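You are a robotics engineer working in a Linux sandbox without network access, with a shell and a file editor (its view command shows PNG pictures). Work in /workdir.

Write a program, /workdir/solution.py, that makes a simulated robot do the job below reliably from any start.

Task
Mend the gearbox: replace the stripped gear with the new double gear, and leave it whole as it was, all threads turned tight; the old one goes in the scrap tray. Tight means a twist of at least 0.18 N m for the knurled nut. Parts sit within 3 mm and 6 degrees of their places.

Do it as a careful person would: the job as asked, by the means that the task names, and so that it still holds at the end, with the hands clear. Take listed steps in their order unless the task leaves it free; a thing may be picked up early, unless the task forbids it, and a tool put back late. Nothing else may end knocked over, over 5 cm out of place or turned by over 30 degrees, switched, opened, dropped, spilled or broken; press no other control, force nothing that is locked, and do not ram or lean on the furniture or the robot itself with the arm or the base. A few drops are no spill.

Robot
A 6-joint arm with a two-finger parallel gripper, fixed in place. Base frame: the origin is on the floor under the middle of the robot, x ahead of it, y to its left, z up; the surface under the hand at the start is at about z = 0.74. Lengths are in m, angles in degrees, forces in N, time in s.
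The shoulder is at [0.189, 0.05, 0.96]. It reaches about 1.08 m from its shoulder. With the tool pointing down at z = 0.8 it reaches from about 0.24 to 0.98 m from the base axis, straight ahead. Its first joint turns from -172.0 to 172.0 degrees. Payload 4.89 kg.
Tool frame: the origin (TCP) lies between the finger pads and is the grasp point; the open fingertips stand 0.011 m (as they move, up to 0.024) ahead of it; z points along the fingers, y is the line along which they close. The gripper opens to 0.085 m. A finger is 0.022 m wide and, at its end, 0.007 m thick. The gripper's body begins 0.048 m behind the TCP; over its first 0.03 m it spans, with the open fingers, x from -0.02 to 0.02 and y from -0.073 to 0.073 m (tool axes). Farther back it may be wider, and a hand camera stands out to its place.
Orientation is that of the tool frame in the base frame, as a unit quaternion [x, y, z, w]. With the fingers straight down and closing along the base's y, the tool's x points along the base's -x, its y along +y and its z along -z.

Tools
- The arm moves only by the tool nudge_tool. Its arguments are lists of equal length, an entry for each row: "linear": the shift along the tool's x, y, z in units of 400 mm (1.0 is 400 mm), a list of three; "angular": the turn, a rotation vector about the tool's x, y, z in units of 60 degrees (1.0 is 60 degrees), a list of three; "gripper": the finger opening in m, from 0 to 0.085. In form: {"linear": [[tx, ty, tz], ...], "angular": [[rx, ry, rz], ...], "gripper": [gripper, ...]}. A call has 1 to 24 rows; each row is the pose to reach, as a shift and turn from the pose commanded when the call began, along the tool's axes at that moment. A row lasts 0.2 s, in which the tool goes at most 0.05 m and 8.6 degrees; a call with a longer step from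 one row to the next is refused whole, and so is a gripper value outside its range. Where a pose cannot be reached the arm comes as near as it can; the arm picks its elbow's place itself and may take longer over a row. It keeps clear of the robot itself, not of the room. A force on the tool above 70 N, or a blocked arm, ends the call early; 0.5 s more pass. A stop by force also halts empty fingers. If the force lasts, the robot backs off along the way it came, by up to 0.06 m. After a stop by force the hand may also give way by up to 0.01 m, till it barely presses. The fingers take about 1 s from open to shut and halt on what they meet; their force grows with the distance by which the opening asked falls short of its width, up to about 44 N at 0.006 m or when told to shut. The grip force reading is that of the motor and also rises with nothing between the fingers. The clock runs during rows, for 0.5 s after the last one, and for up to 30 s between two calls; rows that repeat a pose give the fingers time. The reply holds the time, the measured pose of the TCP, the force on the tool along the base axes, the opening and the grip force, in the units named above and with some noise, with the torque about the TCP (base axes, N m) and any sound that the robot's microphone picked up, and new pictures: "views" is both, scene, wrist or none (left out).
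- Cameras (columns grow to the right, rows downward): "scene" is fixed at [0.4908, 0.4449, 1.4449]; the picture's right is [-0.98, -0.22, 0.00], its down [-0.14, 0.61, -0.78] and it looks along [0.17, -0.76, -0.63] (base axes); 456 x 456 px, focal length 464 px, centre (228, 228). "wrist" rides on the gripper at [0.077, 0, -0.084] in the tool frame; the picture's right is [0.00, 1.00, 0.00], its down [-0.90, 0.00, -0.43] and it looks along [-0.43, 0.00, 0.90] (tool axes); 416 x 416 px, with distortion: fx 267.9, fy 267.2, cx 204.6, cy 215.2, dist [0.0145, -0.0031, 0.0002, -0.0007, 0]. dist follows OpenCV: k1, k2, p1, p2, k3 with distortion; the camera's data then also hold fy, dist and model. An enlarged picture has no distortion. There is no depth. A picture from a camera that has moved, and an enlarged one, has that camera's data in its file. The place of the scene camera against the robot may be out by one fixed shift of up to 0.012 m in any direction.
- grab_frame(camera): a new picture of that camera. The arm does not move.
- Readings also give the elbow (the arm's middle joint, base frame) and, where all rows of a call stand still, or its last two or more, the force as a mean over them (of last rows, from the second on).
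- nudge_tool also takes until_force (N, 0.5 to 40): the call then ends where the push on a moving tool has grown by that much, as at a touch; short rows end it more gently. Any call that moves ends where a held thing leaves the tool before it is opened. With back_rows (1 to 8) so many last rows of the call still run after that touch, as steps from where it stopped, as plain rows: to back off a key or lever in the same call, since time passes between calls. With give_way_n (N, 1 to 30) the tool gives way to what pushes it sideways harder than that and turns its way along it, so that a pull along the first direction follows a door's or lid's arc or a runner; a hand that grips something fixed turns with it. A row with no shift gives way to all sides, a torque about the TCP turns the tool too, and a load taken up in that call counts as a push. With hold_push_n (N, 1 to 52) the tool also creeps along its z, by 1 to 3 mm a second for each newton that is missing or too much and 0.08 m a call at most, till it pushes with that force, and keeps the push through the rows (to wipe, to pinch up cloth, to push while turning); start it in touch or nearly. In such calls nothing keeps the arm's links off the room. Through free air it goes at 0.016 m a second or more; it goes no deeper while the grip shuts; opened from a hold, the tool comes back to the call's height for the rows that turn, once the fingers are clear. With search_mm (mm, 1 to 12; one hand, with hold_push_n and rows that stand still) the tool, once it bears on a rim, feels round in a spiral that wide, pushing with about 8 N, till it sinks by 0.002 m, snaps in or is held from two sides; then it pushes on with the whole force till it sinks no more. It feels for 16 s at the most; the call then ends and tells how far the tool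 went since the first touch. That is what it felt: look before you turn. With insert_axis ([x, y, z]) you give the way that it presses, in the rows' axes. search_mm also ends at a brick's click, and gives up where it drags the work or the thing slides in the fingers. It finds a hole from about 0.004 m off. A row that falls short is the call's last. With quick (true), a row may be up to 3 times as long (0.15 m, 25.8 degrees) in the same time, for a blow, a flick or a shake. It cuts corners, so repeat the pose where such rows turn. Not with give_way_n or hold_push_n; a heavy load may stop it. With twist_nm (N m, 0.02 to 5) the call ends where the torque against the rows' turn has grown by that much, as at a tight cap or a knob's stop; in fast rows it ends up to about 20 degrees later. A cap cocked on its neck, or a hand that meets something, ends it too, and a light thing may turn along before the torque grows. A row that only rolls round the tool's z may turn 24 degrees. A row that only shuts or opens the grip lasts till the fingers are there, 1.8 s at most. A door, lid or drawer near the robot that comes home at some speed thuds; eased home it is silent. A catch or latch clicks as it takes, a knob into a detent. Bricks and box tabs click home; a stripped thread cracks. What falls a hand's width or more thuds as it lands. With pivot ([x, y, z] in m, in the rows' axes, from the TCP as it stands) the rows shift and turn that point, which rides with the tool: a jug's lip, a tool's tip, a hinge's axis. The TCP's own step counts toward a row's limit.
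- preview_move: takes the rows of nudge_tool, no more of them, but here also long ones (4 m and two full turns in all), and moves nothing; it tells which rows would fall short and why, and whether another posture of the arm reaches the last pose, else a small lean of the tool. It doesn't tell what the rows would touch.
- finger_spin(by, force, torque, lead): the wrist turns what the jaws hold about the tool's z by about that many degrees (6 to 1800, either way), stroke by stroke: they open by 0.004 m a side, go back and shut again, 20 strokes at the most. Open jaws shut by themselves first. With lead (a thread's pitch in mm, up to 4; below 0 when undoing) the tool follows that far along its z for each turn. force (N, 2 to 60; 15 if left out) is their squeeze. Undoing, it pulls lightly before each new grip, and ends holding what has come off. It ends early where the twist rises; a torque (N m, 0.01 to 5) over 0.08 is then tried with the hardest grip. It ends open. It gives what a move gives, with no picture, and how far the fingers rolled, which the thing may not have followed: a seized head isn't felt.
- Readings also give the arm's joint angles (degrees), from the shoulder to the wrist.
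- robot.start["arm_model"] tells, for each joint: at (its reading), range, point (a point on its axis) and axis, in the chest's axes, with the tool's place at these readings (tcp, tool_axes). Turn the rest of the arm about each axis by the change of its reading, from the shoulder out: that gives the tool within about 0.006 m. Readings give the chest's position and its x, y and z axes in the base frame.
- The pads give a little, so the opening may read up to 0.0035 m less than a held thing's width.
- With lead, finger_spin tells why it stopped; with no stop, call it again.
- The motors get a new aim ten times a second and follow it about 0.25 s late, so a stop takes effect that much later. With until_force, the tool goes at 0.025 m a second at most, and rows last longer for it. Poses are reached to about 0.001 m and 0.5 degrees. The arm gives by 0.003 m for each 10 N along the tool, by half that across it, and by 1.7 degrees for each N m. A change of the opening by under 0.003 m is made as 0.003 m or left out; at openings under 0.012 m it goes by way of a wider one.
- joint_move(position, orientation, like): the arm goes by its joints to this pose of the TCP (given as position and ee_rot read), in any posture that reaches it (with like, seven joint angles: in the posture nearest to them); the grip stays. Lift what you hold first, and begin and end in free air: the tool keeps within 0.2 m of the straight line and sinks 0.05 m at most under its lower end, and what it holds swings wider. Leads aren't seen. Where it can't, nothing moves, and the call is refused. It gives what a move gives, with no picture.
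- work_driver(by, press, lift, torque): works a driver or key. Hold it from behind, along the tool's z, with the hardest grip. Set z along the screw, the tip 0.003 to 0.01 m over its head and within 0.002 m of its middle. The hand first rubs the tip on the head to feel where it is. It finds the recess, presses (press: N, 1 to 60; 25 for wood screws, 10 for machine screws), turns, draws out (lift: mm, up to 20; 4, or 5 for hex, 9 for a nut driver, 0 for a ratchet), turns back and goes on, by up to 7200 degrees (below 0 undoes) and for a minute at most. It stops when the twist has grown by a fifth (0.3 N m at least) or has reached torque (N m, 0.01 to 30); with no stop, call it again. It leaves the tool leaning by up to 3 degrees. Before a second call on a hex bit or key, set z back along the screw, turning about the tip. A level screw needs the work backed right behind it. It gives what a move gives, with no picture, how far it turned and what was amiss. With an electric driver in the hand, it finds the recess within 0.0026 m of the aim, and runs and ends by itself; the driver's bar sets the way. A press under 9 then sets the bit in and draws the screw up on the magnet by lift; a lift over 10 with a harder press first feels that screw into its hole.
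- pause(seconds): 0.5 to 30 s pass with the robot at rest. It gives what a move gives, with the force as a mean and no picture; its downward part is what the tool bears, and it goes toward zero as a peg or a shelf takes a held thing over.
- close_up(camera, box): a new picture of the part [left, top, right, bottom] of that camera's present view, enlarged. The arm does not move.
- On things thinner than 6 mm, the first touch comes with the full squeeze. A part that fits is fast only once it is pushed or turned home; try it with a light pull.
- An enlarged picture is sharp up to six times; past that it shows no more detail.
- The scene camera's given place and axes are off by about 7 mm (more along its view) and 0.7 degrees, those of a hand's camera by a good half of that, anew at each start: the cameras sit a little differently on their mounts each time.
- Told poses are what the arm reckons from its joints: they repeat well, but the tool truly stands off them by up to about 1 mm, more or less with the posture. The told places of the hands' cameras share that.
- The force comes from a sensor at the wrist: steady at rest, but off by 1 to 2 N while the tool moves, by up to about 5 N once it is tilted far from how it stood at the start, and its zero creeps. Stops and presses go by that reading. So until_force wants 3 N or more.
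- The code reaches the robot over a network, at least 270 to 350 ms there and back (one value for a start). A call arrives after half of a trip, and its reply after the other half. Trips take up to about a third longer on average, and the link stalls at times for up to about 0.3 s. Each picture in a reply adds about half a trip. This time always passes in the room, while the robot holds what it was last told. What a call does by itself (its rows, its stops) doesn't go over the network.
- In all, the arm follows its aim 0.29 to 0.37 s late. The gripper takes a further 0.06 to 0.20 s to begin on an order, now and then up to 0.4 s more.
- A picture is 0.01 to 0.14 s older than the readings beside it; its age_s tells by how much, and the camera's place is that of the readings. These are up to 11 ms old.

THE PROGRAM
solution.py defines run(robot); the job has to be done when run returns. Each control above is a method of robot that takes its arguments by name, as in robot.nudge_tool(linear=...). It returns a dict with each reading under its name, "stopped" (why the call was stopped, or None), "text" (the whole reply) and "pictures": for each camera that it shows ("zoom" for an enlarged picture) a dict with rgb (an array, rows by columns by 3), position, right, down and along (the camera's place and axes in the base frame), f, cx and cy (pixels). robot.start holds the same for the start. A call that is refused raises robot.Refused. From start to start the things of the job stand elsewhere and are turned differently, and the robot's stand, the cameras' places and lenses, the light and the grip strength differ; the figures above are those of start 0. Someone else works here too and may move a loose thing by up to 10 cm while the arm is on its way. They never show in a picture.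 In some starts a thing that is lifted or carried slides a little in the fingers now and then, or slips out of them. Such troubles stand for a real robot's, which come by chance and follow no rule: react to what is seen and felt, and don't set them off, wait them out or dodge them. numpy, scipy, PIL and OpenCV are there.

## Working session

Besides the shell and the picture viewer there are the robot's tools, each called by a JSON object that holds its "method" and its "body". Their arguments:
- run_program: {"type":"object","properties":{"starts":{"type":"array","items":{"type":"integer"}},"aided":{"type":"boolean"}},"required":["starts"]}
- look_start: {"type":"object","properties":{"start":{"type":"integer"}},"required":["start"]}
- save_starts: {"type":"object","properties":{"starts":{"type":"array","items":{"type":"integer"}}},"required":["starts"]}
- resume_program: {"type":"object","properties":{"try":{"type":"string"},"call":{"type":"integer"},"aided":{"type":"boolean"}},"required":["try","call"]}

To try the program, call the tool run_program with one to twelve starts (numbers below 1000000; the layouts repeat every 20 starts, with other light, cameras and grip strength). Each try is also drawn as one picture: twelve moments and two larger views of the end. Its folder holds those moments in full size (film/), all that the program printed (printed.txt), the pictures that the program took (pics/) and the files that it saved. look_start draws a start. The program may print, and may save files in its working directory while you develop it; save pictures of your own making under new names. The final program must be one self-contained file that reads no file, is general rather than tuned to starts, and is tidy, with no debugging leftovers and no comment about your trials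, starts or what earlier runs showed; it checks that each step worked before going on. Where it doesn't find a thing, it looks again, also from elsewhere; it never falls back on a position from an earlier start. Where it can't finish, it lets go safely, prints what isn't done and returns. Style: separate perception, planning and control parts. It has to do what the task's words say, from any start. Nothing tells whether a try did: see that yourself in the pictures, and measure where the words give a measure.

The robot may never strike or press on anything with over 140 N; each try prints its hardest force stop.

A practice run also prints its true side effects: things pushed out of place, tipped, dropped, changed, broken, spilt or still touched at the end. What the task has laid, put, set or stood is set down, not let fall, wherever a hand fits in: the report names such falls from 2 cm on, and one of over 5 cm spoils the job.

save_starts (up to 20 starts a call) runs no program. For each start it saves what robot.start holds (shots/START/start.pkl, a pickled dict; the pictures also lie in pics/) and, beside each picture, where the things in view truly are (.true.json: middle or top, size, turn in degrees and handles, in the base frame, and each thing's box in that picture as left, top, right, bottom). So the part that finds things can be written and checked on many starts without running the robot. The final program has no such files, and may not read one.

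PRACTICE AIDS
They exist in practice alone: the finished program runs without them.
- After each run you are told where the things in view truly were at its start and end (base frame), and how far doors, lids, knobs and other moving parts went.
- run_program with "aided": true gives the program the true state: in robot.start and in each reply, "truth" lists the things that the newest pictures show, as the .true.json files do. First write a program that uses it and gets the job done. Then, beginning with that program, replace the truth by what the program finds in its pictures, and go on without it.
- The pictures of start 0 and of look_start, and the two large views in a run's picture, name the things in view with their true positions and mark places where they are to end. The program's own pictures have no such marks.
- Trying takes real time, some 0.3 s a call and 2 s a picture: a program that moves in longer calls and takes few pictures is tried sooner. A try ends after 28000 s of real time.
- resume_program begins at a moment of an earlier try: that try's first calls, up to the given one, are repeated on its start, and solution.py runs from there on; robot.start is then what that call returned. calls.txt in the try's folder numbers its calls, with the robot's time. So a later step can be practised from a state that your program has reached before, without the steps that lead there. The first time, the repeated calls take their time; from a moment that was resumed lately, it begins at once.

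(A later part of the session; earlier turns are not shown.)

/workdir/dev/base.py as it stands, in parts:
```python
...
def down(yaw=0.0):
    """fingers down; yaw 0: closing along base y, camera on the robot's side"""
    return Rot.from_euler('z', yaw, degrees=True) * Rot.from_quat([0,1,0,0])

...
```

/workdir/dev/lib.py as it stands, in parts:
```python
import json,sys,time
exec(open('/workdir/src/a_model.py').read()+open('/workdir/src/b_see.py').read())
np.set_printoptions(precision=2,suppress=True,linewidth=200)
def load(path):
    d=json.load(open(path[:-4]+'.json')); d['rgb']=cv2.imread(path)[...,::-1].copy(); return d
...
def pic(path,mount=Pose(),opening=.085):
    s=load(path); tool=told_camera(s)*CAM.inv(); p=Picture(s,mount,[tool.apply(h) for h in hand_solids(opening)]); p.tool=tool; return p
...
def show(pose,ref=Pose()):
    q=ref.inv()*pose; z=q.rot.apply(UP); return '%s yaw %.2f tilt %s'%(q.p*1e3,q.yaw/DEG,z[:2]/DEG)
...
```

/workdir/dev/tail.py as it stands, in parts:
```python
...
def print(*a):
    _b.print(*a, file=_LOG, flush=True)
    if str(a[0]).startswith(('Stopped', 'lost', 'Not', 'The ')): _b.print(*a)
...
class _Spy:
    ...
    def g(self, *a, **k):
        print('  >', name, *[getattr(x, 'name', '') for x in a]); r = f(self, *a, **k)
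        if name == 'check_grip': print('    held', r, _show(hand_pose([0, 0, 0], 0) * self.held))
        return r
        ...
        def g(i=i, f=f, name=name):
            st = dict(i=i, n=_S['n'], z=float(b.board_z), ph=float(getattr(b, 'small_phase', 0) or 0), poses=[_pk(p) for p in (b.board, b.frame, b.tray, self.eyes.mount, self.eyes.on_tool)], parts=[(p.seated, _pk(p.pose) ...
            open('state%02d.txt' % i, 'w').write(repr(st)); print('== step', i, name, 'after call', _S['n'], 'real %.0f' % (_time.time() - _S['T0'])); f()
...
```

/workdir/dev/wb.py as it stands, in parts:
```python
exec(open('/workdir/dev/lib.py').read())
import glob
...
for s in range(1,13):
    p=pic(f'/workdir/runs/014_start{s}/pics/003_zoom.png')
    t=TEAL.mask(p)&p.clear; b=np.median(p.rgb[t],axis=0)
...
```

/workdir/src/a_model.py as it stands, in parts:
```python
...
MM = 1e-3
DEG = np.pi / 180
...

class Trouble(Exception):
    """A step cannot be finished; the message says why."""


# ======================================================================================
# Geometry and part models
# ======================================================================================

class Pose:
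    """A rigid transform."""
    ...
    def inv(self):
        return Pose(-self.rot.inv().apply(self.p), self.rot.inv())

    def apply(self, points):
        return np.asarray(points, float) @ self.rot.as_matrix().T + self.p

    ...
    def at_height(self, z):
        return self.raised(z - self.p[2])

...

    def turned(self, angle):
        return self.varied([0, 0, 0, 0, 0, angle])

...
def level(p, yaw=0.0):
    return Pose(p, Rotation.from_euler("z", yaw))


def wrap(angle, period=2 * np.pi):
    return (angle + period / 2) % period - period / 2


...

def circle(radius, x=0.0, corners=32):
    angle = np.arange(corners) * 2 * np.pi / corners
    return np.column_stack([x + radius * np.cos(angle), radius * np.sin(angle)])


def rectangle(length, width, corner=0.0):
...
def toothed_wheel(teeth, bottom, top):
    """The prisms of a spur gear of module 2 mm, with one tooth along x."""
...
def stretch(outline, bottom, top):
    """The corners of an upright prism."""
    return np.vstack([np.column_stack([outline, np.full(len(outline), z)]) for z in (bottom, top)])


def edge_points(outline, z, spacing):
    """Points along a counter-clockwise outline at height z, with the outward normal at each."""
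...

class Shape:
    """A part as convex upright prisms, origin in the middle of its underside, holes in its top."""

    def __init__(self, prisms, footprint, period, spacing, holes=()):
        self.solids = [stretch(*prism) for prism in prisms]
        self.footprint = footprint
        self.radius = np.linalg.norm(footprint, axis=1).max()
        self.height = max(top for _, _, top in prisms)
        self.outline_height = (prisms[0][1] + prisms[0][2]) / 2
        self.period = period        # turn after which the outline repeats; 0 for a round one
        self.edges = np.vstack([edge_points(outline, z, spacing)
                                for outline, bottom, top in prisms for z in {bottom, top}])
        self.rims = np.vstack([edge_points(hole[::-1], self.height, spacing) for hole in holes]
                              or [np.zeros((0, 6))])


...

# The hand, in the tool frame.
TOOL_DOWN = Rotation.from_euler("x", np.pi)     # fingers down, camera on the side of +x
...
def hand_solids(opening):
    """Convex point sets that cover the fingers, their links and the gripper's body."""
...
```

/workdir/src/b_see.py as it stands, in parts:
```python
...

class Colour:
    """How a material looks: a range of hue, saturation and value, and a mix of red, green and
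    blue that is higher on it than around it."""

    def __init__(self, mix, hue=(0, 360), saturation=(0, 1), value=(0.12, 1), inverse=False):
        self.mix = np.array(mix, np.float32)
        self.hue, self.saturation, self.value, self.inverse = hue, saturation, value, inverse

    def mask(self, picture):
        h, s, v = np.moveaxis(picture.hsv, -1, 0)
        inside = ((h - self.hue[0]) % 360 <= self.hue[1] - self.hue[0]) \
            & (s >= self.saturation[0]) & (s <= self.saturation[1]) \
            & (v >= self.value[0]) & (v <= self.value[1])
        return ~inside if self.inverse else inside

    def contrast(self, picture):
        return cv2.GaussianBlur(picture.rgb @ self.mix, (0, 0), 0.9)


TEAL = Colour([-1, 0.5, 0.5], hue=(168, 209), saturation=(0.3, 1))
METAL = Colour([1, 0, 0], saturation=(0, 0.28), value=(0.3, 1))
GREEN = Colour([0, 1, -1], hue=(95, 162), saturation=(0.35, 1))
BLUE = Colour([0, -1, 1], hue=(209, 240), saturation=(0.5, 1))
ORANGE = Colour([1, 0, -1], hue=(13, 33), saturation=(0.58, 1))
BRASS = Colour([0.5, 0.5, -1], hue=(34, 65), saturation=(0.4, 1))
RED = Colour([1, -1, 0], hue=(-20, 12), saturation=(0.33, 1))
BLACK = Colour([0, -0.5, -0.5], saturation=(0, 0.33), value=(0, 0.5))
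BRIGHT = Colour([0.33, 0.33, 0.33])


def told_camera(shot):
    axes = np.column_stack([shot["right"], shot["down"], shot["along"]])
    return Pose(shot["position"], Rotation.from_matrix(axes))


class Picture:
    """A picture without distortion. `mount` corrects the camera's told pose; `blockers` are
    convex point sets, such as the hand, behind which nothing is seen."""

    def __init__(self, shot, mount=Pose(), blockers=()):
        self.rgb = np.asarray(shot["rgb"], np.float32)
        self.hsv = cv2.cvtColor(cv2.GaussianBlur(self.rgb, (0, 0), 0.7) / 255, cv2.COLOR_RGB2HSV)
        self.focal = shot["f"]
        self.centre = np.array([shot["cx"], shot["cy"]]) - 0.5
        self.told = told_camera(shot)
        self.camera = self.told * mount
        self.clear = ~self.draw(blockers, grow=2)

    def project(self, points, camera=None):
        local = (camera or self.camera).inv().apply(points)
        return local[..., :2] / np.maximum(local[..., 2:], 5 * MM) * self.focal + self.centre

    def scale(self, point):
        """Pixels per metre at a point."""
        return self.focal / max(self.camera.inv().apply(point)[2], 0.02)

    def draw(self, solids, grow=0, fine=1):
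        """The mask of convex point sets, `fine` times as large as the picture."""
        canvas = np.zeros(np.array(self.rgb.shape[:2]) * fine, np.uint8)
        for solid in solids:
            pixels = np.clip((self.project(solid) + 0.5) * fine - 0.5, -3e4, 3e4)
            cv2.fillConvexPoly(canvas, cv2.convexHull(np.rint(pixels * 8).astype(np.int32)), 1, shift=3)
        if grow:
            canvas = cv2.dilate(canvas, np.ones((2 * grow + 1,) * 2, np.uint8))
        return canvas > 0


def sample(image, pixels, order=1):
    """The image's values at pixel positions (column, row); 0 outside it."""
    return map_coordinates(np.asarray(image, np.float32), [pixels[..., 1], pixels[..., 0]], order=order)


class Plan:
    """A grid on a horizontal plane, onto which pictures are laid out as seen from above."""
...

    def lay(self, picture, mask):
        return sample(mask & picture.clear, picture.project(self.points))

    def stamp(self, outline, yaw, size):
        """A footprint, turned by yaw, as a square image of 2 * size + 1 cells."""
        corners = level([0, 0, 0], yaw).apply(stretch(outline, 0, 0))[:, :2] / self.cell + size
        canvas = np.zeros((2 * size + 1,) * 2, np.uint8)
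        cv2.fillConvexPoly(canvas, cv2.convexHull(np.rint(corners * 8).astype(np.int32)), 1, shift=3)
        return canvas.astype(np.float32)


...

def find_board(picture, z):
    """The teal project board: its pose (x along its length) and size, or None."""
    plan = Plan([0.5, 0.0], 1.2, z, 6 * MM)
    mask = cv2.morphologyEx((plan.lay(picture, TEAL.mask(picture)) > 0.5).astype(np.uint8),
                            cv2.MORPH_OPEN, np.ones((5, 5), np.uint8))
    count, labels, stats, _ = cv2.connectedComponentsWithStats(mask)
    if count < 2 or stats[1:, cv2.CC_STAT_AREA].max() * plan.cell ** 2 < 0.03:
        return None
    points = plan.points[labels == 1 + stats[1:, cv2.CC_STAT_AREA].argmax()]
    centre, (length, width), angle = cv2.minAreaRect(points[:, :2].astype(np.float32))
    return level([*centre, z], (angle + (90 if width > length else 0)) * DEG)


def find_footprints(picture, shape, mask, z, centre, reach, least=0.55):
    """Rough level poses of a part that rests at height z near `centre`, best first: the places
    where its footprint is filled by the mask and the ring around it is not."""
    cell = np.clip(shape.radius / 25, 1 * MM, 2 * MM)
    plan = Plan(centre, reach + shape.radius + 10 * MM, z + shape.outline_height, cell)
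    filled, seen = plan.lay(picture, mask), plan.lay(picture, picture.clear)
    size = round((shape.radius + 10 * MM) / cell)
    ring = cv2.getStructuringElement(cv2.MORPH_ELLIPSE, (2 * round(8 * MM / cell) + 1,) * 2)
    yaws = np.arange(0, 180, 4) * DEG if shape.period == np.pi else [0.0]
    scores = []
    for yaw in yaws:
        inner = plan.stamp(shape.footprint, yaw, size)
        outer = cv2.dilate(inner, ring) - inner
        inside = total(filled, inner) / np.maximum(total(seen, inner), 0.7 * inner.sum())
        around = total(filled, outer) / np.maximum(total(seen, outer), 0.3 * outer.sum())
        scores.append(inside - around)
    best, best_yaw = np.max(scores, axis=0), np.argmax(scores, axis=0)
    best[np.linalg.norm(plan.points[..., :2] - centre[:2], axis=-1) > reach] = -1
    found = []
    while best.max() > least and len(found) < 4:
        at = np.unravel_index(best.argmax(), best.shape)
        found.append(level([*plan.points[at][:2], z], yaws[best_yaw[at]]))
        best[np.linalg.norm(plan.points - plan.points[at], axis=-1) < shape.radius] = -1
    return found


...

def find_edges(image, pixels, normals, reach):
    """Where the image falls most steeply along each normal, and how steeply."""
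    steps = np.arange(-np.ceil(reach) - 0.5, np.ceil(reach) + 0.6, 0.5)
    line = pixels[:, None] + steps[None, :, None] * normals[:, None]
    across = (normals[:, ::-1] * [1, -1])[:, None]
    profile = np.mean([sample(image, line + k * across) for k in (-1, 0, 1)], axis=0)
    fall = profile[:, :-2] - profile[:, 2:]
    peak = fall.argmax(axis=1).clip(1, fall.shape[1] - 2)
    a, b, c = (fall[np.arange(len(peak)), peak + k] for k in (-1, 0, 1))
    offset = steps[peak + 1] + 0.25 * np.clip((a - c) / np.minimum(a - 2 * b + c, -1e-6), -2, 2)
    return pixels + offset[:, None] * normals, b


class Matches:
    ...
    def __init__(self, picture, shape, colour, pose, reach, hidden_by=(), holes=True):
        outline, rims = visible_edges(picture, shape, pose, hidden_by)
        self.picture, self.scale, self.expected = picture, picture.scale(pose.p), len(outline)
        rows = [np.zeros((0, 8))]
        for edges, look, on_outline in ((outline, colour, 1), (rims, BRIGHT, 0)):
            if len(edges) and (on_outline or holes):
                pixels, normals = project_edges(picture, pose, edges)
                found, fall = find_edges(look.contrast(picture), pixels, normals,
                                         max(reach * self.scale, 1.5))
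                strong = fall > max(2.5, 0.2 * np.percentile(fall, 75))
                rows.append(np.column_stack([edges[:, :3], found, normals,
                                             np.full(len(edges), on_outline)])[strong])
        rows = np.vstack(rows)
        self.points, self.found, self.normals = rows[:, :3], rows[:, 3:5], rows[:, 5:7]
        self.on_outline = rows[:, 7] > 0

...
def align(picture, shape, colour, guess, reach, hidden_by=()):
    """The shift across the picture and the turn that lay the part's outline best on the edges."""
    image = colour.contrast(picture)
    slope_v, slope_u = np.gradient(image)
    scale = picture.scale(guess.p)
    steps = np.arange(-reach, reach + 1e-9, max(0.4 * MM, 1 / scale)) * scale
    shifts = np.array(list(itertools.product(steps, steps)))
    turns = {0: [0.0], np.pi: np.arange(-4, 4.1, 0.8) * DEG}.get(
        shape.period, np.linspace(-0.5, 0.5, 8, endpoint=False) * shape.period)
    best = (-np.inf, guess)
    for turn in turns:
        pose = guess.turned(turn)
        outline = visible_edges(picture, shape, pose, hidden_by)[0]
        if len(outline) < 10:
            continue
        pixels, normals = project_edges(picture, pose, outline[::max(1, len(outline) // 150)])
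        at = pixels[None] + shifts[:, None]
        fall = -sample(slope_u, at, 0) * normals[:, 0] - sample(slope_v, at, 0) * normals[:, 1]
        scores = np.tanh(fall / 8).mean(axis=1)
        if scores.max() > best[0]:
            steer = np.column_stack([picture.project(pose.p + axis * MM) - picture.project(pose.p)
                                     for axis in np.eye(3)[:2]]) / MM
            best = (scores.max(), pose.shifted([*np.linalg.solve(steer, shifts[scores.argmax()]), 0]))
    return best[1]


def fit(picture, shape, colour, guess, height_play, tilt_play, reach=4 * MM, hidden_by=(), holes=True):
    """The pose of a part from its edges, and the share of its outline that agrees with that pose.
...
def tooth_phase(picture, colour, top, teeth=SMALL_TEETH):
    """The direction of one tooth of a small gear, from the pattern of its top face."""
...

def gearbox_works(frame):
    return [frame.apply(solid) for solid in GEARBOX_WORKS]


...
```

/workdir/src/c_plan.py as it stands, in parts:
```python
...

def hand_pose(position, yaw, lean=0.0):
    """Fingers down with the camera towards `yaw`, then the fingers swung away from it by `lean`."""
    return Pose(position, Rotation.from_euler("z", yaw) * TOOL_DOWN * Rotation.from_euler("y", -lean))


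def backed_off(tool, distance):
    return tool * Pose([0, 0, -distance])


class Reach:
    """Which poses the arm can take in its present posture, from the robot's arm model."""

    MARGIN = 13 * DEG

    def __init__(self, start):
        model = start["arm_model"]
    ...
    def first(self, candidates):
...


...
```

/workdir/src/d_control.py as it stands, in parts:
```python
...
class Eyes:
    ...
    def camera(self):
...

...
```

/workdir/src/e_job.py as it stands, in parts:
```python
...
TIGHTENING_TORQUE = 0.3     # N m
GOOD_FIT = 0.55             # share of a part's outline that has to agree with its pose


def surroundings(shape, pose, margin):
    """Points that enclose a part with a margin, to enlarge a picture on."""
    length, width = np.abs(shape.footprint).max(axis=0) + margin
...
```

```bash
cd /workdir && mkdir -p old && cp -r src old/src_v1 && python3 - <<'E'
s=open('src/a_model.py').read()
s=s.replace('''class Trouble(Exception):
    """A step cannot be finished; the message says why."""
''','''class Trouble(Exception):
    """The job cannot be finished; the message says why."""


class Setback(Trouble):
    """An attempt has failed, and may be made again after a fresh look."""
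''')
a=s.index('class Shape:'); b=s.index('# The hand, in the tool frame.')
s=s[:a]+'''def spread(solids, cell):
    """Points all over convex point sets, about one to a cell."""
    points = np.array([a + share * (b - a) for solid in solids
                       for a, b in itertools.combinations(solid, 2) for share in np.linspace(0, 1, 5)])
    corners = np.vstack(solids)
    return np.vstack([corners, points[np.unique(np.rint(points / cell), axis=0, return_index=True)[1]]])


class Shape:
    """A part as convex upright prisms, origin in the middle of its underside, holes in its top.
    `bulk` is a rougher form of it, whose first prism gives the footprint."""

    def __init__(self, prisms, period, spacing, holes=(), bulk=None):
        bulk = bulk or prisms
        self.solids = [stretch(*prism) for prism in prisms]
        self.bulk = [stretch(*prism) for prism in bulk]
        self.corners = np.vstack(self.bulk)
        self.footprint = bulk[0][0]
        self.area = cv2.contourArea(self.footprint.astype(np.float32))
        self.radius = np.linalg.norm(self.footprint, axis=1).max()
        self.height = self.corners[:, 2].max()
        self.waist = (bulk[0][1] + bulk[0][2]) / 2      # height of the middle of its widest prism
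        self.period = period        # turn after which the outline repeats; 0 for a round one
        self.oblong = period == np.pi
        self.edges = np.vstack([edge_points(outline, z, spacing)
                                for outline, bottom, top in prisms for z in {bottom, top}])
        self.rims = np.vstack([edge_points(hole[::-1], self.height, spacing) for hole in holes]
                              or [np.zeros((0, 6))])

    def surroundings(self, pose, margin):
        """Points that enclose the part with a margin."""
        length, width = np.abs(self.footprint).max(axis=0) + margin
        outline = rectangle(2 * length, 2 * width) if self.oblong else circle(length)
        return pose.apply(stretch(outline, 0, self.height))


BIG_TEETH, SMALL_TEETH = 26, 10
BIG_PITCH, SMALL_PITCH = 2 * np.pi / BIG_TEETH, 2 * np.pi / SMALL_TEETH


def gear_shape(core, hub, height):
    """A wheel with a hub on it, whose radius is `hub` with its teeth, if any, and `core` without."""
    return Shape(toothed_wheel(BIG_TEETH, 0, 8 * MM) + [(circle(core), 8 * MM, height)],
                 BIG_PITCH, 1.2 * MM, [circle(3.25 * MM)],
                 [(circle(27 * MM, corners=24), 0, 8 * MM), (circle(hub, corners=12), 8 * MM, height)])


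BOARD_SIZE = np.array([594, 334]) * MM      # of its teal face
BOARD_THICKNESS = 10 * MM
FIXTURE_HEIGHT = 10 * MM                    # of the pegs and rails on it

# Places in the gearbox: origin in the middle of the top of its plate, x towards the output gear.
PLATE_SIZE = np.array([170, 74]) * MM
PLATE_ABOVE_BOARD = 35 * MM
STUD_X = 73 * MM
STUD_TOP = 41 * MM
AXLE_TOP = 31.5 * MM
PINION_TOP = np.array([-40.0, 0, 12]) * MM
DOUBLE_SEAT = np.array([-3.7, 0, 3]) * MM
OUTPUT_SEAT = np.array([32.6, 0, 13]) * MM
BRIDGE_SEAT = np.array([0.0, 0, 25]) * MM
NUT_SEATS = [np.array([side * STUD_X, 0, 33 * MM]) for side in (1, -1)]
GEARBOX_TOP = 47 * MM
THREAD_PITCH_MM = 1.0
NUT_TURNS = 6                   # from where a nut's thread catches to its seat

PLATE_SHAPE = Shape([(rectangle(*PLATE_SIZE), -0.5 * MM, -0.5 * MM)], np.pi, 3 * MM)
DOUBLE_SHAPE = gear_shape(7.5 * MM, 11 * MM, 20 * MM)
OUTPUT_SHAPE = gear_shape(7 * MM, 7 * MM, 26 * MM)
NUT_SHAPE = Shape([(circle(12.7 * MM, corners=64), 4 * MM, 14 * MM), (circle(6 * MM), 0, 4 * MM)],
                  0, 1.2 * MM, [circle(3.3 * MM)],
                  [(circle(12.9 * MM, corners=20), 4 * MM, 14 * MM), (circle(6.5 * MM, corners=12), 0, 4 * MM)])
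BRIDGE_SHAPE = Shape([(rectangle(168 * MM, 28 * MM, 5 * MM), 0, 8 * MM)], np.pi, 1.5 * MM,
                     [circle(7.3 * MM, OUTPUT_SEAT[0]), circle(3.25 * MM, DOUBLE_SEAT[0], 16),
                      circle(3.5 * MM, STUD_X, 16), circle(3.5 * MM, -STUD_X, 16)])
TRAY_SIZE = np.array([120, 100]) * MM
TRAY_SHAPE = Shape([(rectangle(*TRAY_SIZE, 8 * MM), 0, 26 * MM)], np.pi, 3 * MM)
TRAY_FLOOR = 4 * MM
TRAY_SOLIDS = [stretch(rectangle(*TRAY_SIZE), 0, TRAY_FLOOR)] + [
    stretch(rectangle(*(TRAY_SIZE - np.abs(side) * (TRAY_SIZE - 4 * MM))) + side * (TRAY_SIZE / 2 - 2 * MM),
            0, TRAY_SHAPE.height) for side in np.array([[1, 0], [-1, 0], [0, 1], [0, -1]])]

# The fixed parts of the gearbox: what is under the plate, the plate with its pins, the motor pinion.
GEARBOX_BASE = stretch(rectangle(*PLATE_SIZE), -PLATE_ABOVE_BOARD, -6 * MM)
GEARBOX_METAL = [stretch(rectangle(*PLATE_SIZE), -6 * MM, 0)] + [
    stretch(circle(radius, x, 12), 0, top)
    for x, shoulder, tip in ((STUD_X, BRIDGE_SEAT[2], STUD_TOP), (-STUD_X, BRIDGE_SEAT[2], STUD_TOP),
                             (OUTPUT_SEAT[0], OUTPUT_SEAT[2], AXLE_TOP), (DOUBLE_SEAT[0], DOUBLE_SEAT[2], AXLE_TOP))
    for radius, top in ((6 * MM, shoulder), (3 * MM, tip))]
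MOTOR_PINION = stretch(circle(12 * MM, PINION_TOP[0], 12), 0, PINION_TOP[2])

# What may stand above the plate and hide its edges.
GEARBOX_WORKS = [stretch(rectangle(174 * MM, 30 * MM), 0, GEARBOX_TOP),
                 stretch(circle(29 * MM, DOUBLE_SEAT[0]), 0, 12 * MM),
                 stretch(circle(29 * MM, OUTPUT_SEAT[0]), 12 * MM, 22 * MM)]

'''+s[b:]
s=s.replace('''def circle(radius''','''def beyond(pose, size, points):
    """How far points lie outside a level rectangle, seen from above; negative inside it."""
    return (np.abs(pose.inv().apply(points)[..., :2]) - size / 2).max(axis=-1)


def circle(radius''')
s+='''

def hand_pose(position, yaw, lean=0.0):
    """Fingers down with the camera towards `yaw`, then the fingers swung away from it by `lean`."""
    return Pose(position, Rotation.from_euler("z", yaw) * TOOL_DOWN * Rotation.from_euler("y", -lean))


def backed_off(tool, distance):
    return tool * Pose([0, 0, -distance])


def slant(tool):
    """How far the fingers are from pointing straight down."""
    return np.pi - tool.tilt
'''
s=s.replace('''    def turned(self, angle):''','''    def change_to(self, other):
        return np.append(other.p - self.p, (other.rot * self.rot.inv()).as_rotvec())

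    def is_near(self, other, distance, angle):
        change = self.change_to(other)
        return np.linalg.norm(change[:3]) < distance and np.linalg.norm(change[3:]) < angle

    def turned(self, angle):''')
open('src/a_model.py','w').write(s)

s=open('src/b_see.py').read()
a=s.index('class Colour:'); b=s.index('def told_camera')
s=s[:a]+'''class Colour:
    """How a material looks: a range of hue, saturation and value, and a mix of red, green and
    blue that is higher on it than around it, or with `either_way` just different."""

    def __init__(self, mix, hue=(0, 360), saturation=(0, 1), value=(0.12, np.inf), either_way=False):
        self.mix = np.array(mix, np.float32)
        self.hue, self.saturation, self.value, self.either_way = hue, saturation, value, either_way

    def mask(self, picture):
        h, s, v = np.moveaxis(picture.hsv, -1, 0)
        return ((h - self.hue[0]) % 360 <= self.hue[1] - self.hue[0]) \\
            & (s >= self.saturation[0]) & (s <= self.saturation[1]) \\
            & (v >= self.value[0]) & (v <= self.value[1]) & picture.clear

    def contrast(self, picture):
        return cv2.GaussianBlur(picture.rgb @ self.mix, (0, 0), 0.9)

    def strength(self, fall):
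        """How much a fall of the contrast, going off the part, speaks for an edge."""
        return np.abs(fall) if self.either_way else fall


TEAL = Colour([-1, 0.5, 0.5], hue=(168, 209), saturation=(0.3, 1))
METAL = Colour([1, -0.3, -0.3], saturation=(0, 0.28), value=(0.3, np.inf))
GREEN = Colour([0, 1, -1], hue=(95, 162), saturation=(0.33, 1))
BLUE = Colour([0, -1, 1], hue=(208, 240), saturation=(0.42, 1))
ORANGE = Colour([1, 0, -1], hue=(11, 34), saturation=(0.42, 1))
BRASS = Colour([0.5, 0.5, -1], hue=(34, 65), saturation=(0.4, 1))
RED = Colour([1, -1, 0], hue=(-20, 11), saturation=(0.33, 1))
BLACK = Colour([0, -0.5, -0.5], saturation=(0, 0.33), value=(0, 0.53))
BRIGHT = Colour([0.33, 0.33, 0.33])
ANY_SHADE = Colour([0.33, 0.33, 0.33], either_way=True)
BOARD_RGB = np.array([62, 115, 134])        # the board under neutral light


'''+s[b:]
s=s.replace('''    """A picture without distortion. `mount` corrects the camera's told pose; `blockers` are
    convex point sets, such as the hand, behind which nothing is seen."""

    def __init__(self, shot, mount=Pose(), blockers=()):
        self.rgb = np.asarray(shot["rgb"], np.float32)''','''    """A picture without distortion. `mount` corrects the camera's told pose and `gains` its colours;
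    `blockers` are convex point sets, such as the hand, behind which nothing is seen."""

    def __init__(self, shot, mount=Pose(), blockers=(), gains=1.0):
        self.rgb = (np.asarray(shot["rgb"], float) * gains).astype(np.float32)''')
s=s.replace('''        local = (camera or self.camera).inv().apply(points)
        return local[..., :2] / np.maximum(local[..., 2:], 5 * MM) * self.focal + self.centre
''','''        camera = camera or self.camera
        local = (points - camera.p) @ camera.rot.as_matrix()
        return local[..., :2] / np.maximum(local[..., 2:], 5 * MM) * self.focal + self.centre

    def cast(self, z, pixels=None):
        """The points at height z that pixels show; all pixels if none are given."""
        if pixels is None:
            pixels = np.moveaxis(np.indices(self.clear.shape)[::-1], 0, -1)
        flat = (pixels - self.centre) / self.focal
        rays = np.concatenate([flat, np.ones_like(flat[..., :1])], axis=-1) @ self.camera.rot.as_matrix().T
        return self.camera.p + rays * (z - self.camera.p[2]) / np.minimum(rays[..., 2:], -1e-3)
''')
s=s.replace('''    def lay(self, picture, mask):
        return sample(mask & picture.clear, picture.project(self.points))
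''','''    def cells(self, points):
        """The (column, row) positions of points on the grid."""
        return (points[..., :2] - self.points[0, 0, :2]) / self.cell

    def read(self, image, points):
        """The values of an image on the grid at points; those of its border outside it."""
        cells = np.clip(np.rint(self.cells(points)).astype(int), 0, len(image) - 1)
        return image[cells[..., 1], cells[..., 0]]

    def lay(self, picture, mask):
        return sample(mask, picture.project(self.points))
''')
s=s.replace('''        canvas = np.zeros(np.array(self.rgb.shape[:2]) * fine, np.uint8)
        for solid in solids:
            pixels = np.clip((self.project(solid) + 0.5) * fine - 0.5, -3e4, 3e4)
            cv2.fillConvexPoly(canvas, cv2.convexHull(np.rint(pixels * 8).astype(np.int32)), 1, shift=3)
''','''        canvas = np.zeros(np.array(self.rgb.shape[:2]) * fine, np.uint8)
        for solid in solids:
            fill(canvas, (self.project(solid) + 0.5) * fine - 0.5)
''')
s=s.replace('''        corners = level([0, 0, 0], yaw).apply(stretch(outline, 0, 0))[:, :2] / self.cell + size
        canvas = np.zeros((2 * size + 1,) * 2, np.uint8)
        cv2.fillConvexPoly(canvas, cv2.convexHull(np.rint(corners * 8).astype(np.int32)), 1, shift=3)
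        return canvas.astype(np.float32)
''','''        corners = level([0, 0, 0], yaw).apply(stretch(outline, 0, 0))[:, :2] / self.cell + size
        return fill(np.zeros((2 * size + 1,) * 2, np.float32), corners)
''')
s=s.replace('''def sample(image''','''def fill(canvas, pixels, value=1.0):
    """Paints the convex hull of pixel positions (column, row)."""
    hull = cv2.convexHull(np.rint(np.clip(pixels, -3e4, 3e4) * 8).astype(np.int32))
    return cv2.fillConvexPoly(canvas, hull, float(value), shift=3)


def patches(mask):
    """The pixel positions (column, row) of each connected patch of a mask, the largest first."""
    _, labels, stats, _ = cv2.connectedComponentsWithStats(mask.astype(np.uint8))
    largest = 1 + np.argsort(-stats[1:, cv2.CC_STAT_AREA])[:40]
    return [np.argwhere(labels == label)[:, ::-1] for label in largest]


def sample(image''')
a=s.index('def find_board'); b=s.index('def find_footprints')
s=s[:a]+'''def find_board(picture, z):
    """The pose of the teal project board (x along its length) or None, and whether all of it is seen."""
    plan = Plan([0.5, 0.0], 1.2, z, 4 * MM)
    teal = (plan.lay(picture, TEAL.mask(picture)) > 0.5).astype(np.uint8)
    found = patches(cv2.morphologyEx(teal, cv2.MORPH_OPEN, np.ones((5, 5), np.uint8)))
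    if not found or len(found[0]) * plan.cell ** 2 < 0.15 * BOARD_SIZE.prod():
        return None, False
    points = plan.points[found[0][:, 1], found[0][:, 0], :2]
    centre, (length, width), angle = cv2.minAreaRect(points.astype(np.float32))
    whole = np.abs(np.sort([length, width])[::-1] - BOARD_SIZE).max() < 25 * MM
    return level([*centre, z], (angle + (90 if width > length else 0)) * DEG), whole


def board_mask(picture, board, margin=0.0):
    return beyond(board, BOARD_SIZE, picture.cast(board.p[2])) < -margin


def white_balance(picture, board):
    """Gains that give the board its neutral colour. Red, of which it has little, follows the others."""
    gains = BOARD_RGB / np.median(picture.rgb[board_mask(picture, board) & TEAL.mask(picture)], axis=0)
    return np.array([gains.mean(), *gains[1:]])


'''+s[b:]
s=s.replace("z + shape.outline_height, cell)","z + shape.waist, cell)").replace("if shape.period == np.pi else [0.0]","if shape.oblong else [0.0]")
s=s.replace('''def find_edges(image, pixels, normals, reach):
    """Where the image falls most steeply along each normal, and how steeply."""
''','''def find_edges(picture, colour, pixels, normals, reach):
    """Where the strongest edge of a colour lies along each normal, and how strong it is."""
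    image = colour.contrast(picture)
''').replace("fall = profile[:, :-2] - profile[:, 2:]","fall = colour.strength(profile[:, :-2] - profile[:, 2:])")
s=s.replace('''find_edges(look.contrast(picture), pixels, normals,
                                         max(reach * self.scale, 1.5))''','''find_edges(picture, look, pixels, normals, max(reach * self.scale, 1.5))''')
s=s.replace("scores = np.tanh(fall / 8).mean(axis=1)","scores = np.tanh(colour.strength(fall) / 8).mean(axis=1)")
s=s.replace('''def gearbox_works(frame):
    return [frame.apply(solid) for solid in GEARBOX_WORKS]
''','''def fit_flat(picture, shape, colour, guess, reach=4 * MM, hidden_by=(), holes=True):
    """Like `fit`, for a part that rests level at the height of the guess."""
    pose, agreement = fit(picture, shape, colour, guess, 0.1 * MM, 0.05 * DEG, reach, hidden_by, holes)
    return level([*pose.p[:2], guess.p[2]], pose.yaw), agreement


def measure_flat(picture, shape, colour, near):
    """The pose of a part that rests level near a point, or None. Its x runs towards the big hole
    of the bridge, and along both a big and a small tooth of a double gear."""
    for guess in find_footprints(picture, shape, colour.mask(picture), near[2], near, 25 * MM):
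        if shape is BRIDGE_SHAPE:
            hole, metal = stretch(circle(5 * MM, OUTPUT_SEAT[0]), shape.height, shape.height), METAL.mask(picture)
            guess = min((guess, guess.turned(np.pi)), key=lambda g: metal[picture.draw([g.apply(hole)])].sum())
        pose, agreement = fit_flat(picture, shape, colour, guess)
        if agreement > GOOD_FIT:
            if shape is DOUBLE_SHAPE:
                small = tooth_phase(picture, BRIGHT, pose.apply([0, 0, shape.height]))
                pose = min((pose.turned(k * BIG_PITCH) for k in range(BIG_TEETH // 2)),
                           key=lambda p: abs(wrap(p.yaw - small, SMALL_PITCH)))
            return pose
    return None


def measure_held(picture, shape, colour, guess):
    """The pose of a part in the fingers, or None. A height that is about as expected is kept."""
    pose, agreement = fit(picture, shape, colour, guess, 3 * MM, 3 * DEG, 5 * MM)
    if abs(pose.p[2] - guess.p[2]) < 1.7 * MM:
        pose, agreement = fit(picture, shape, colour, pose.at_height(guess.p[2]), 0.05 * MM, 3 * DEG, 2 * MM)
    return pose if agreement > GOOD_FIT else None


def gearbox_works(frame):
    return [frame.apply(solid) for solid in GEARBOX_WORKS]


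def find_gearbox(picture, board):
    """The pose of the gearbox's plate, x along it either way, in a picture of the board; or None."""
    mask = board_mask(picture, board) & picture.clear & ~TEAL.mask(picture) & ~RED.mask(picture)
    for guess in find_footprints(picture, PLATE_SHAPE, mask, board.p[2] + PLATE_ABOVE_BOARD, board.p, 0.3, 0.35):
        pose, agreement = fit(picture, PLATE_SHAPE, METAL, guess, 3 * MM, 0.05 * DEG, 10 * MM, gearbox_works(guess))
        if agreement > GOOD_FIT:
            return level([*pose.p[:2], guess.p[2]], pose.yaw)
    return None


def face_output_gear(picture, frame):
    """The frame with its x towards the blue gear, or None if that is not plain to see."""
    blue = BLUE.mask(picture)
    frames = [frame, frame.turned(np.pi)]
    shares = [blue[picture.draw([OUTPUT_SHAPE.surroundings(f * Pose(OUTPUT_SEAT), 0)])].mean() for f in frames]
    return frames[np.argmax(shares)] if max(shares) > 0.05 + 2 * min(shares) else None


def find_tray(picture, board):
    for guess in find_footprints(picture, TRAY_SHAPE, RED.mask(picture), board.p[2], board.p, 0.42, 0.45):
        pose, agreement = fit_flat(picture, TRAY_SHAPE, RED, guess, 12 * MM)
        return pose if agreement > GOOD_FIT else guess
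    return None


def find_fixtures(picture, board, things):
    """Prisms round whatever stands on the board besides the known things."""
    known = picture.draw([solid for _, solid in things], grow=4)
    strange = board_mask(picture, board, 8 * MM) & picture.clear & ~TEAL.mask(picture) & ~known
    z = board.p[2]
    return [stretch(picture.cast(z + FIXTURE_HEIGHT / 2, cv2.convexHull(patch.astype(np.int32))[:, 0])[:, :2],
                    z, z + FIXTURE_HEIGHT) for patch in patches(strange) if len(patch) >= 3]
''')
s=s.replace('''
class Colour:''','''
GOOD_FIT = 0.55         # share of a part's outline that has to agree with its pose


class Colour:''',1)
s+='''

def evidence(picture, colour, board, things, z):
    """For each pixel, whether a part of a colour, at about height z, is there (1) or is not (-1).
    It is 0 where one of the known things, given as (colour, solid), looks alike or may hide it."""
    alike = ~board_mask(picture, board, 3 * MM) & (colour is METAL)
    for look, solid in sorted(things, key=lambda thing: thing[1][:, 2].max()):
        alike[picture.draw([solid], grow=2 * (look is colour))] = look is colour
    hidden = picture.draw([solid for _, solid in things if solid[:, 2].max() > z]) | ~picture.clear
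    seen = colour.mask(picture)
    return (seen & ~alike).astype(np.float32) - (~seen & ~hidden)


def shows(picture, signs, shape, pose):
    """Whether the evidence in a picture leaves a part at its pose."""
    return signs[picture.draw([pose.apply(solid) for solid in shape.bulk])].sum() >= 0


def find_blobs(picture, signs, shape, z):
    """The middles of the patches of evidence that might be a part, as pixel positions."""
    area = shape.area * picture.scale(picture.cast(z, picture.centre)) ** 2
    return [patch.mean(axis=0) for patch in patches(signs > 0) if 0.12 < len(patch) / area < 3]


def climb(merit, x, steps):
    """The local maximum of a function by steps along each axis, which halve when none gains."""
    best = merit(x)
    for _ in range(5):
        gained = True
        while gained:
            gained = False
            for step in (*np.diag(steps)[steps > 0], *-np.diag(steps)[steps > 0]):
                value = merit(x + step)
                if value > best:
                    best, x, gained = value, x + step, True
        steps = steps / 2
    return best, x


def locate(pictures, shape, colour, board, things, near):
    """The pose of a part that may lie any way up near a point, from its silhouettes; or None."""
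    floor, across = board.p[2], np.arange(-30, 31, 3) * MM
    grid = np.array(list(itertools.product(near[0] + across, near[1] + across, floor + np.arange(-6, 88, 3) * MM)))
    votes = 0
    for picture in pictures:
        signs = evidence(picture, colour, board, things, floor)
        votes += sample(cv2.GaussianBlur(signs, (0, 0), 10 * MM * picture.scale(near)), picture.project(grid))
    middle = grid[votes.argmax()]
    views = [(picture, evidence(picture, colour, board, things, middle[2])) for picture in pictures]
    areas = [shape.area * picture.scale(middle) ** 2 * len(views) for picture in pictures]

    def posed(x):
        return Pose(x[:3], Rotation.from_euler("ZYX", x[3:])) * Pose([0, 0, -shape.waist])

    def covered(pose, grow=0):
        solids = [pose.apply(solid) for solid in shape.bulk]
        return [signs[picture.draw(solids, grow=round(grow * picture.scale(middle)))] for picture, signs in views]

    def merit(x):
        pose = posed(x)
        gap = (pose.apply(shape.corners)[:, 2].min() - floor) / MM
        sunk = max(-gap - 0.7, 0) * (beyond(board, BOARD_SIZE, pose.p) < 0)
        unlikely = 0.05 * sunk + 0.012 * np.clip(gap - 0.7, 0, 3) + 0.01 * pose.tilt / np.pi
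        return sum(signs.sum() / area for signs, area in zip(covered(pose), areas)) - unlikely

    if shape.oblong:
        turns = itertools.product(range(0, 180, 6), (-20, 0, 20), (-45, 0, 45))
    else:
        turns = itertools.product(range(0, 360, 45), (25, 55, 90, 125, 155), [0])
    starts = sorted((np.append(middle, np.array(turn) * DEG) for turn in turns), key=merit)[-6:]
    starts += [np.array([*middle[:2], floor + shape.waist, starts[-1][3], 0, 0]),
               np.array([*middle[:2], floor + shape.height - shape.waist, starts[-1][3], np.pi, 0])]
    steps = np.array([3 * MM] * 3 + [12 * DEG] * 2 + [12 * DEG * shape.oblong])
    pose = posed(max((climb(merit, start, steps) for start in starts), key=lambda peak: peak[0])[1])
    inside, around = np.concatenate(covered(pose)), np.concatenate(covered(pose, 5 * MM))
    if inside.sum() < 0.7 * np.abs(inside).sum() or inside.sum() < 0.15 * inside.size \\
            or around.sum() - inside.sum() > 0.0:
        return None
    if shape.oblong and pose.tilt > np.pi / 2:
        pose = pose * Pose([0, 0, shape.height], TOOL_DOWN)
    return pose
'''
open('src/b_see.py','w').write(s)
E
cat > dev/t6.py <<'E'
exec(open('/workdir/dev/lib.py').read())
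import glob
for s in range(1,13):
    f=f'/workdir/runs/014_start{s}/pics/003_zoom.png'; p=pic(f); t=time.time()
    b,w=find_board(p,.75); g=white_balance(p,b)
    sh=load(f); p=Picture(sh,Pose(),[p.tool.apply(h) for h in hand_solids(.085)],g)
    b,w=find_board(p,.75)
    plan = Plan([0.5, 0.0], 1.2, .75, 4 * MM); teal = (plan.lay(p, TEAL.mask(p)) > 0.5).astype(np.uint8); fo=patches(cv2.morphologyEx(teal, cv2.MORPH_OPEN, np.ones((5, 5), np.uint8)))[0]
    sz=sorted(cv2.minAreaRect(plan.points[fo[:,1],fo[:,0],:2].astype(np.float32))[1])
    fr=find_gearbox(p,b); fr2=face_output_gear(p,fr); tr=find_tray(p,b)
    blue=BLUE.mask(p); shares=[blue[p.draw([OUTPUT_SHAPE.surroundings(f * Pose(OUTPUT_SEAT), 0)])].mean() for f in (fr2,fr2.turned(np.pi))]
    q=fit(p, PLATE_SHAPE, METAL, fr, 3 * MM, 0.05 * DEG, 10 * MM, gearbox_works(fr))[1]
    print(s,w,np.array(sz)*1e3,g,show(b)[:34],'|',show(fr2)[:36],'q%.2f'%q,np.array(shares),show(tr)[:36],'%.1f'%(time.time()-t))
E
python3 dev/t6.py
```

```text
1 True [324. 580.] [1.09 1.1  1.11] [ 442. -554.  750.] yaw 90.00 tilt | [ 431.18 -552.81  785.  ] yaw -89.90 q1.00 [0.17 0.  ] [ 457.21 -350.31  750.  ] yaw 90.00  5.4
2 True [316. 576.] [0.9  0.91 0.95] [ 638. -492.  750.] yaw 90.00 tilt | [ 630.96 -491.42  785.  ] yaw -89.87 q1.00 [0.15 0.  ] [ 655.36 -289.07  750.  ] yaw 90.14  5.2
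3 True [329.06 588.6 ] [0.86 0.86 0.85] [ 645.92 -404.06  750.  ] yaw 90.7 | [ 635.89 -403.03  785.  ] yaw -89.45 q1.00 [0.18 0.  ] [ 661.1  -196.66  750.  ] yaw 90.85  5.3
4 True [330.19 592.6 ] [1.12 1.13 1.11] [ 645.44 -395.06  750.  ] yaw 90.4 | [ 634.11 -396.49  785.  ] yaw -89.87 q1.00 [0.15 0.  ] [ 662.53 -186.52  750.  ] yaw 90.34  5.5
5 True [330.45 589.78] [0.98 0.98 0.93] [ 545.45 -552.82  750.  ] yaw 90.7 | [ 535.19 -551.74  785.  ] yaw -89.60 q1.00 [0.21 0.  ] [ 489.85 -389.93  750.  ] yaw 95.18  5.3
6 True [328. 588.] [0.98 0.97 0.99] [ 648. -550.  750.] yaw 90.00 tilt | [ 638.   -549.96  785.  ] yaw -89.72 q1.00 [0.2 0. ] [ 663.85 -344.06  750.  ] yaw 90.07  6.0
7 True [324. 580.] [1.13 1.12 1.1 ] [ 442. -506.  750.] yaw 90.00 tilt | [ 433.52 -505.14  785.  ] yaw -89.90 q1.00 [0.16 0.  ] [ 459.24 -298.79  750.  ] yaw 90.14  5.7
8 True [332. 592.] [1.08 1.06 1.08] [ 642. -548.  750.] yaw 90.00 tilt | [ 631.49 -547.55  785.  ] yaw -90.22 q1.00 [0.23 0.  ] [ 611.02 -379.89  750.  ] yaw 83.69  5.7
9 True [316. 576.] [0.82 0.81 0.86] [ 442. -500.  750.] yaw 90.00 tilt | [ 433.59 -499.24  785.  ] yaw -89.91 q0.92 [0.15 0.  ] [ 458.92 -297.55  750.  ] yaw 89.63  5.8
10 True [328. 588.] [1.22 1.24 1.2 ] [ 544. -354.  750.] yaw 90.00 tilt | [ 534.43 -353.02  785.  ] yaw -89.94 q1.00 [0.22 0.  ] [ 561.76 -145.77  750.  ] yaw 90.12  5.8
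11 True [328. 584.] [1.   1.   0.99] [ 592. -504.  750.] yaw 90.00 tilt | [ 582.24 -503.45  785.  ] yaw -90.22 q1.00 [0.19 0.  ] [ 609.3 -298.1  750. ] yaw 89.84 til 5.8
12 True [320. 576.] [0.97 0.97 0.96] [ 648. -404.  750.] yaw 90.00 tilt | [ 638.74 -403.06  785.  ] yaw -89.94 q1.00 [0.2 0. ] [ 663.36 -201.53  750.  ] yaw 90.47  5.9
```

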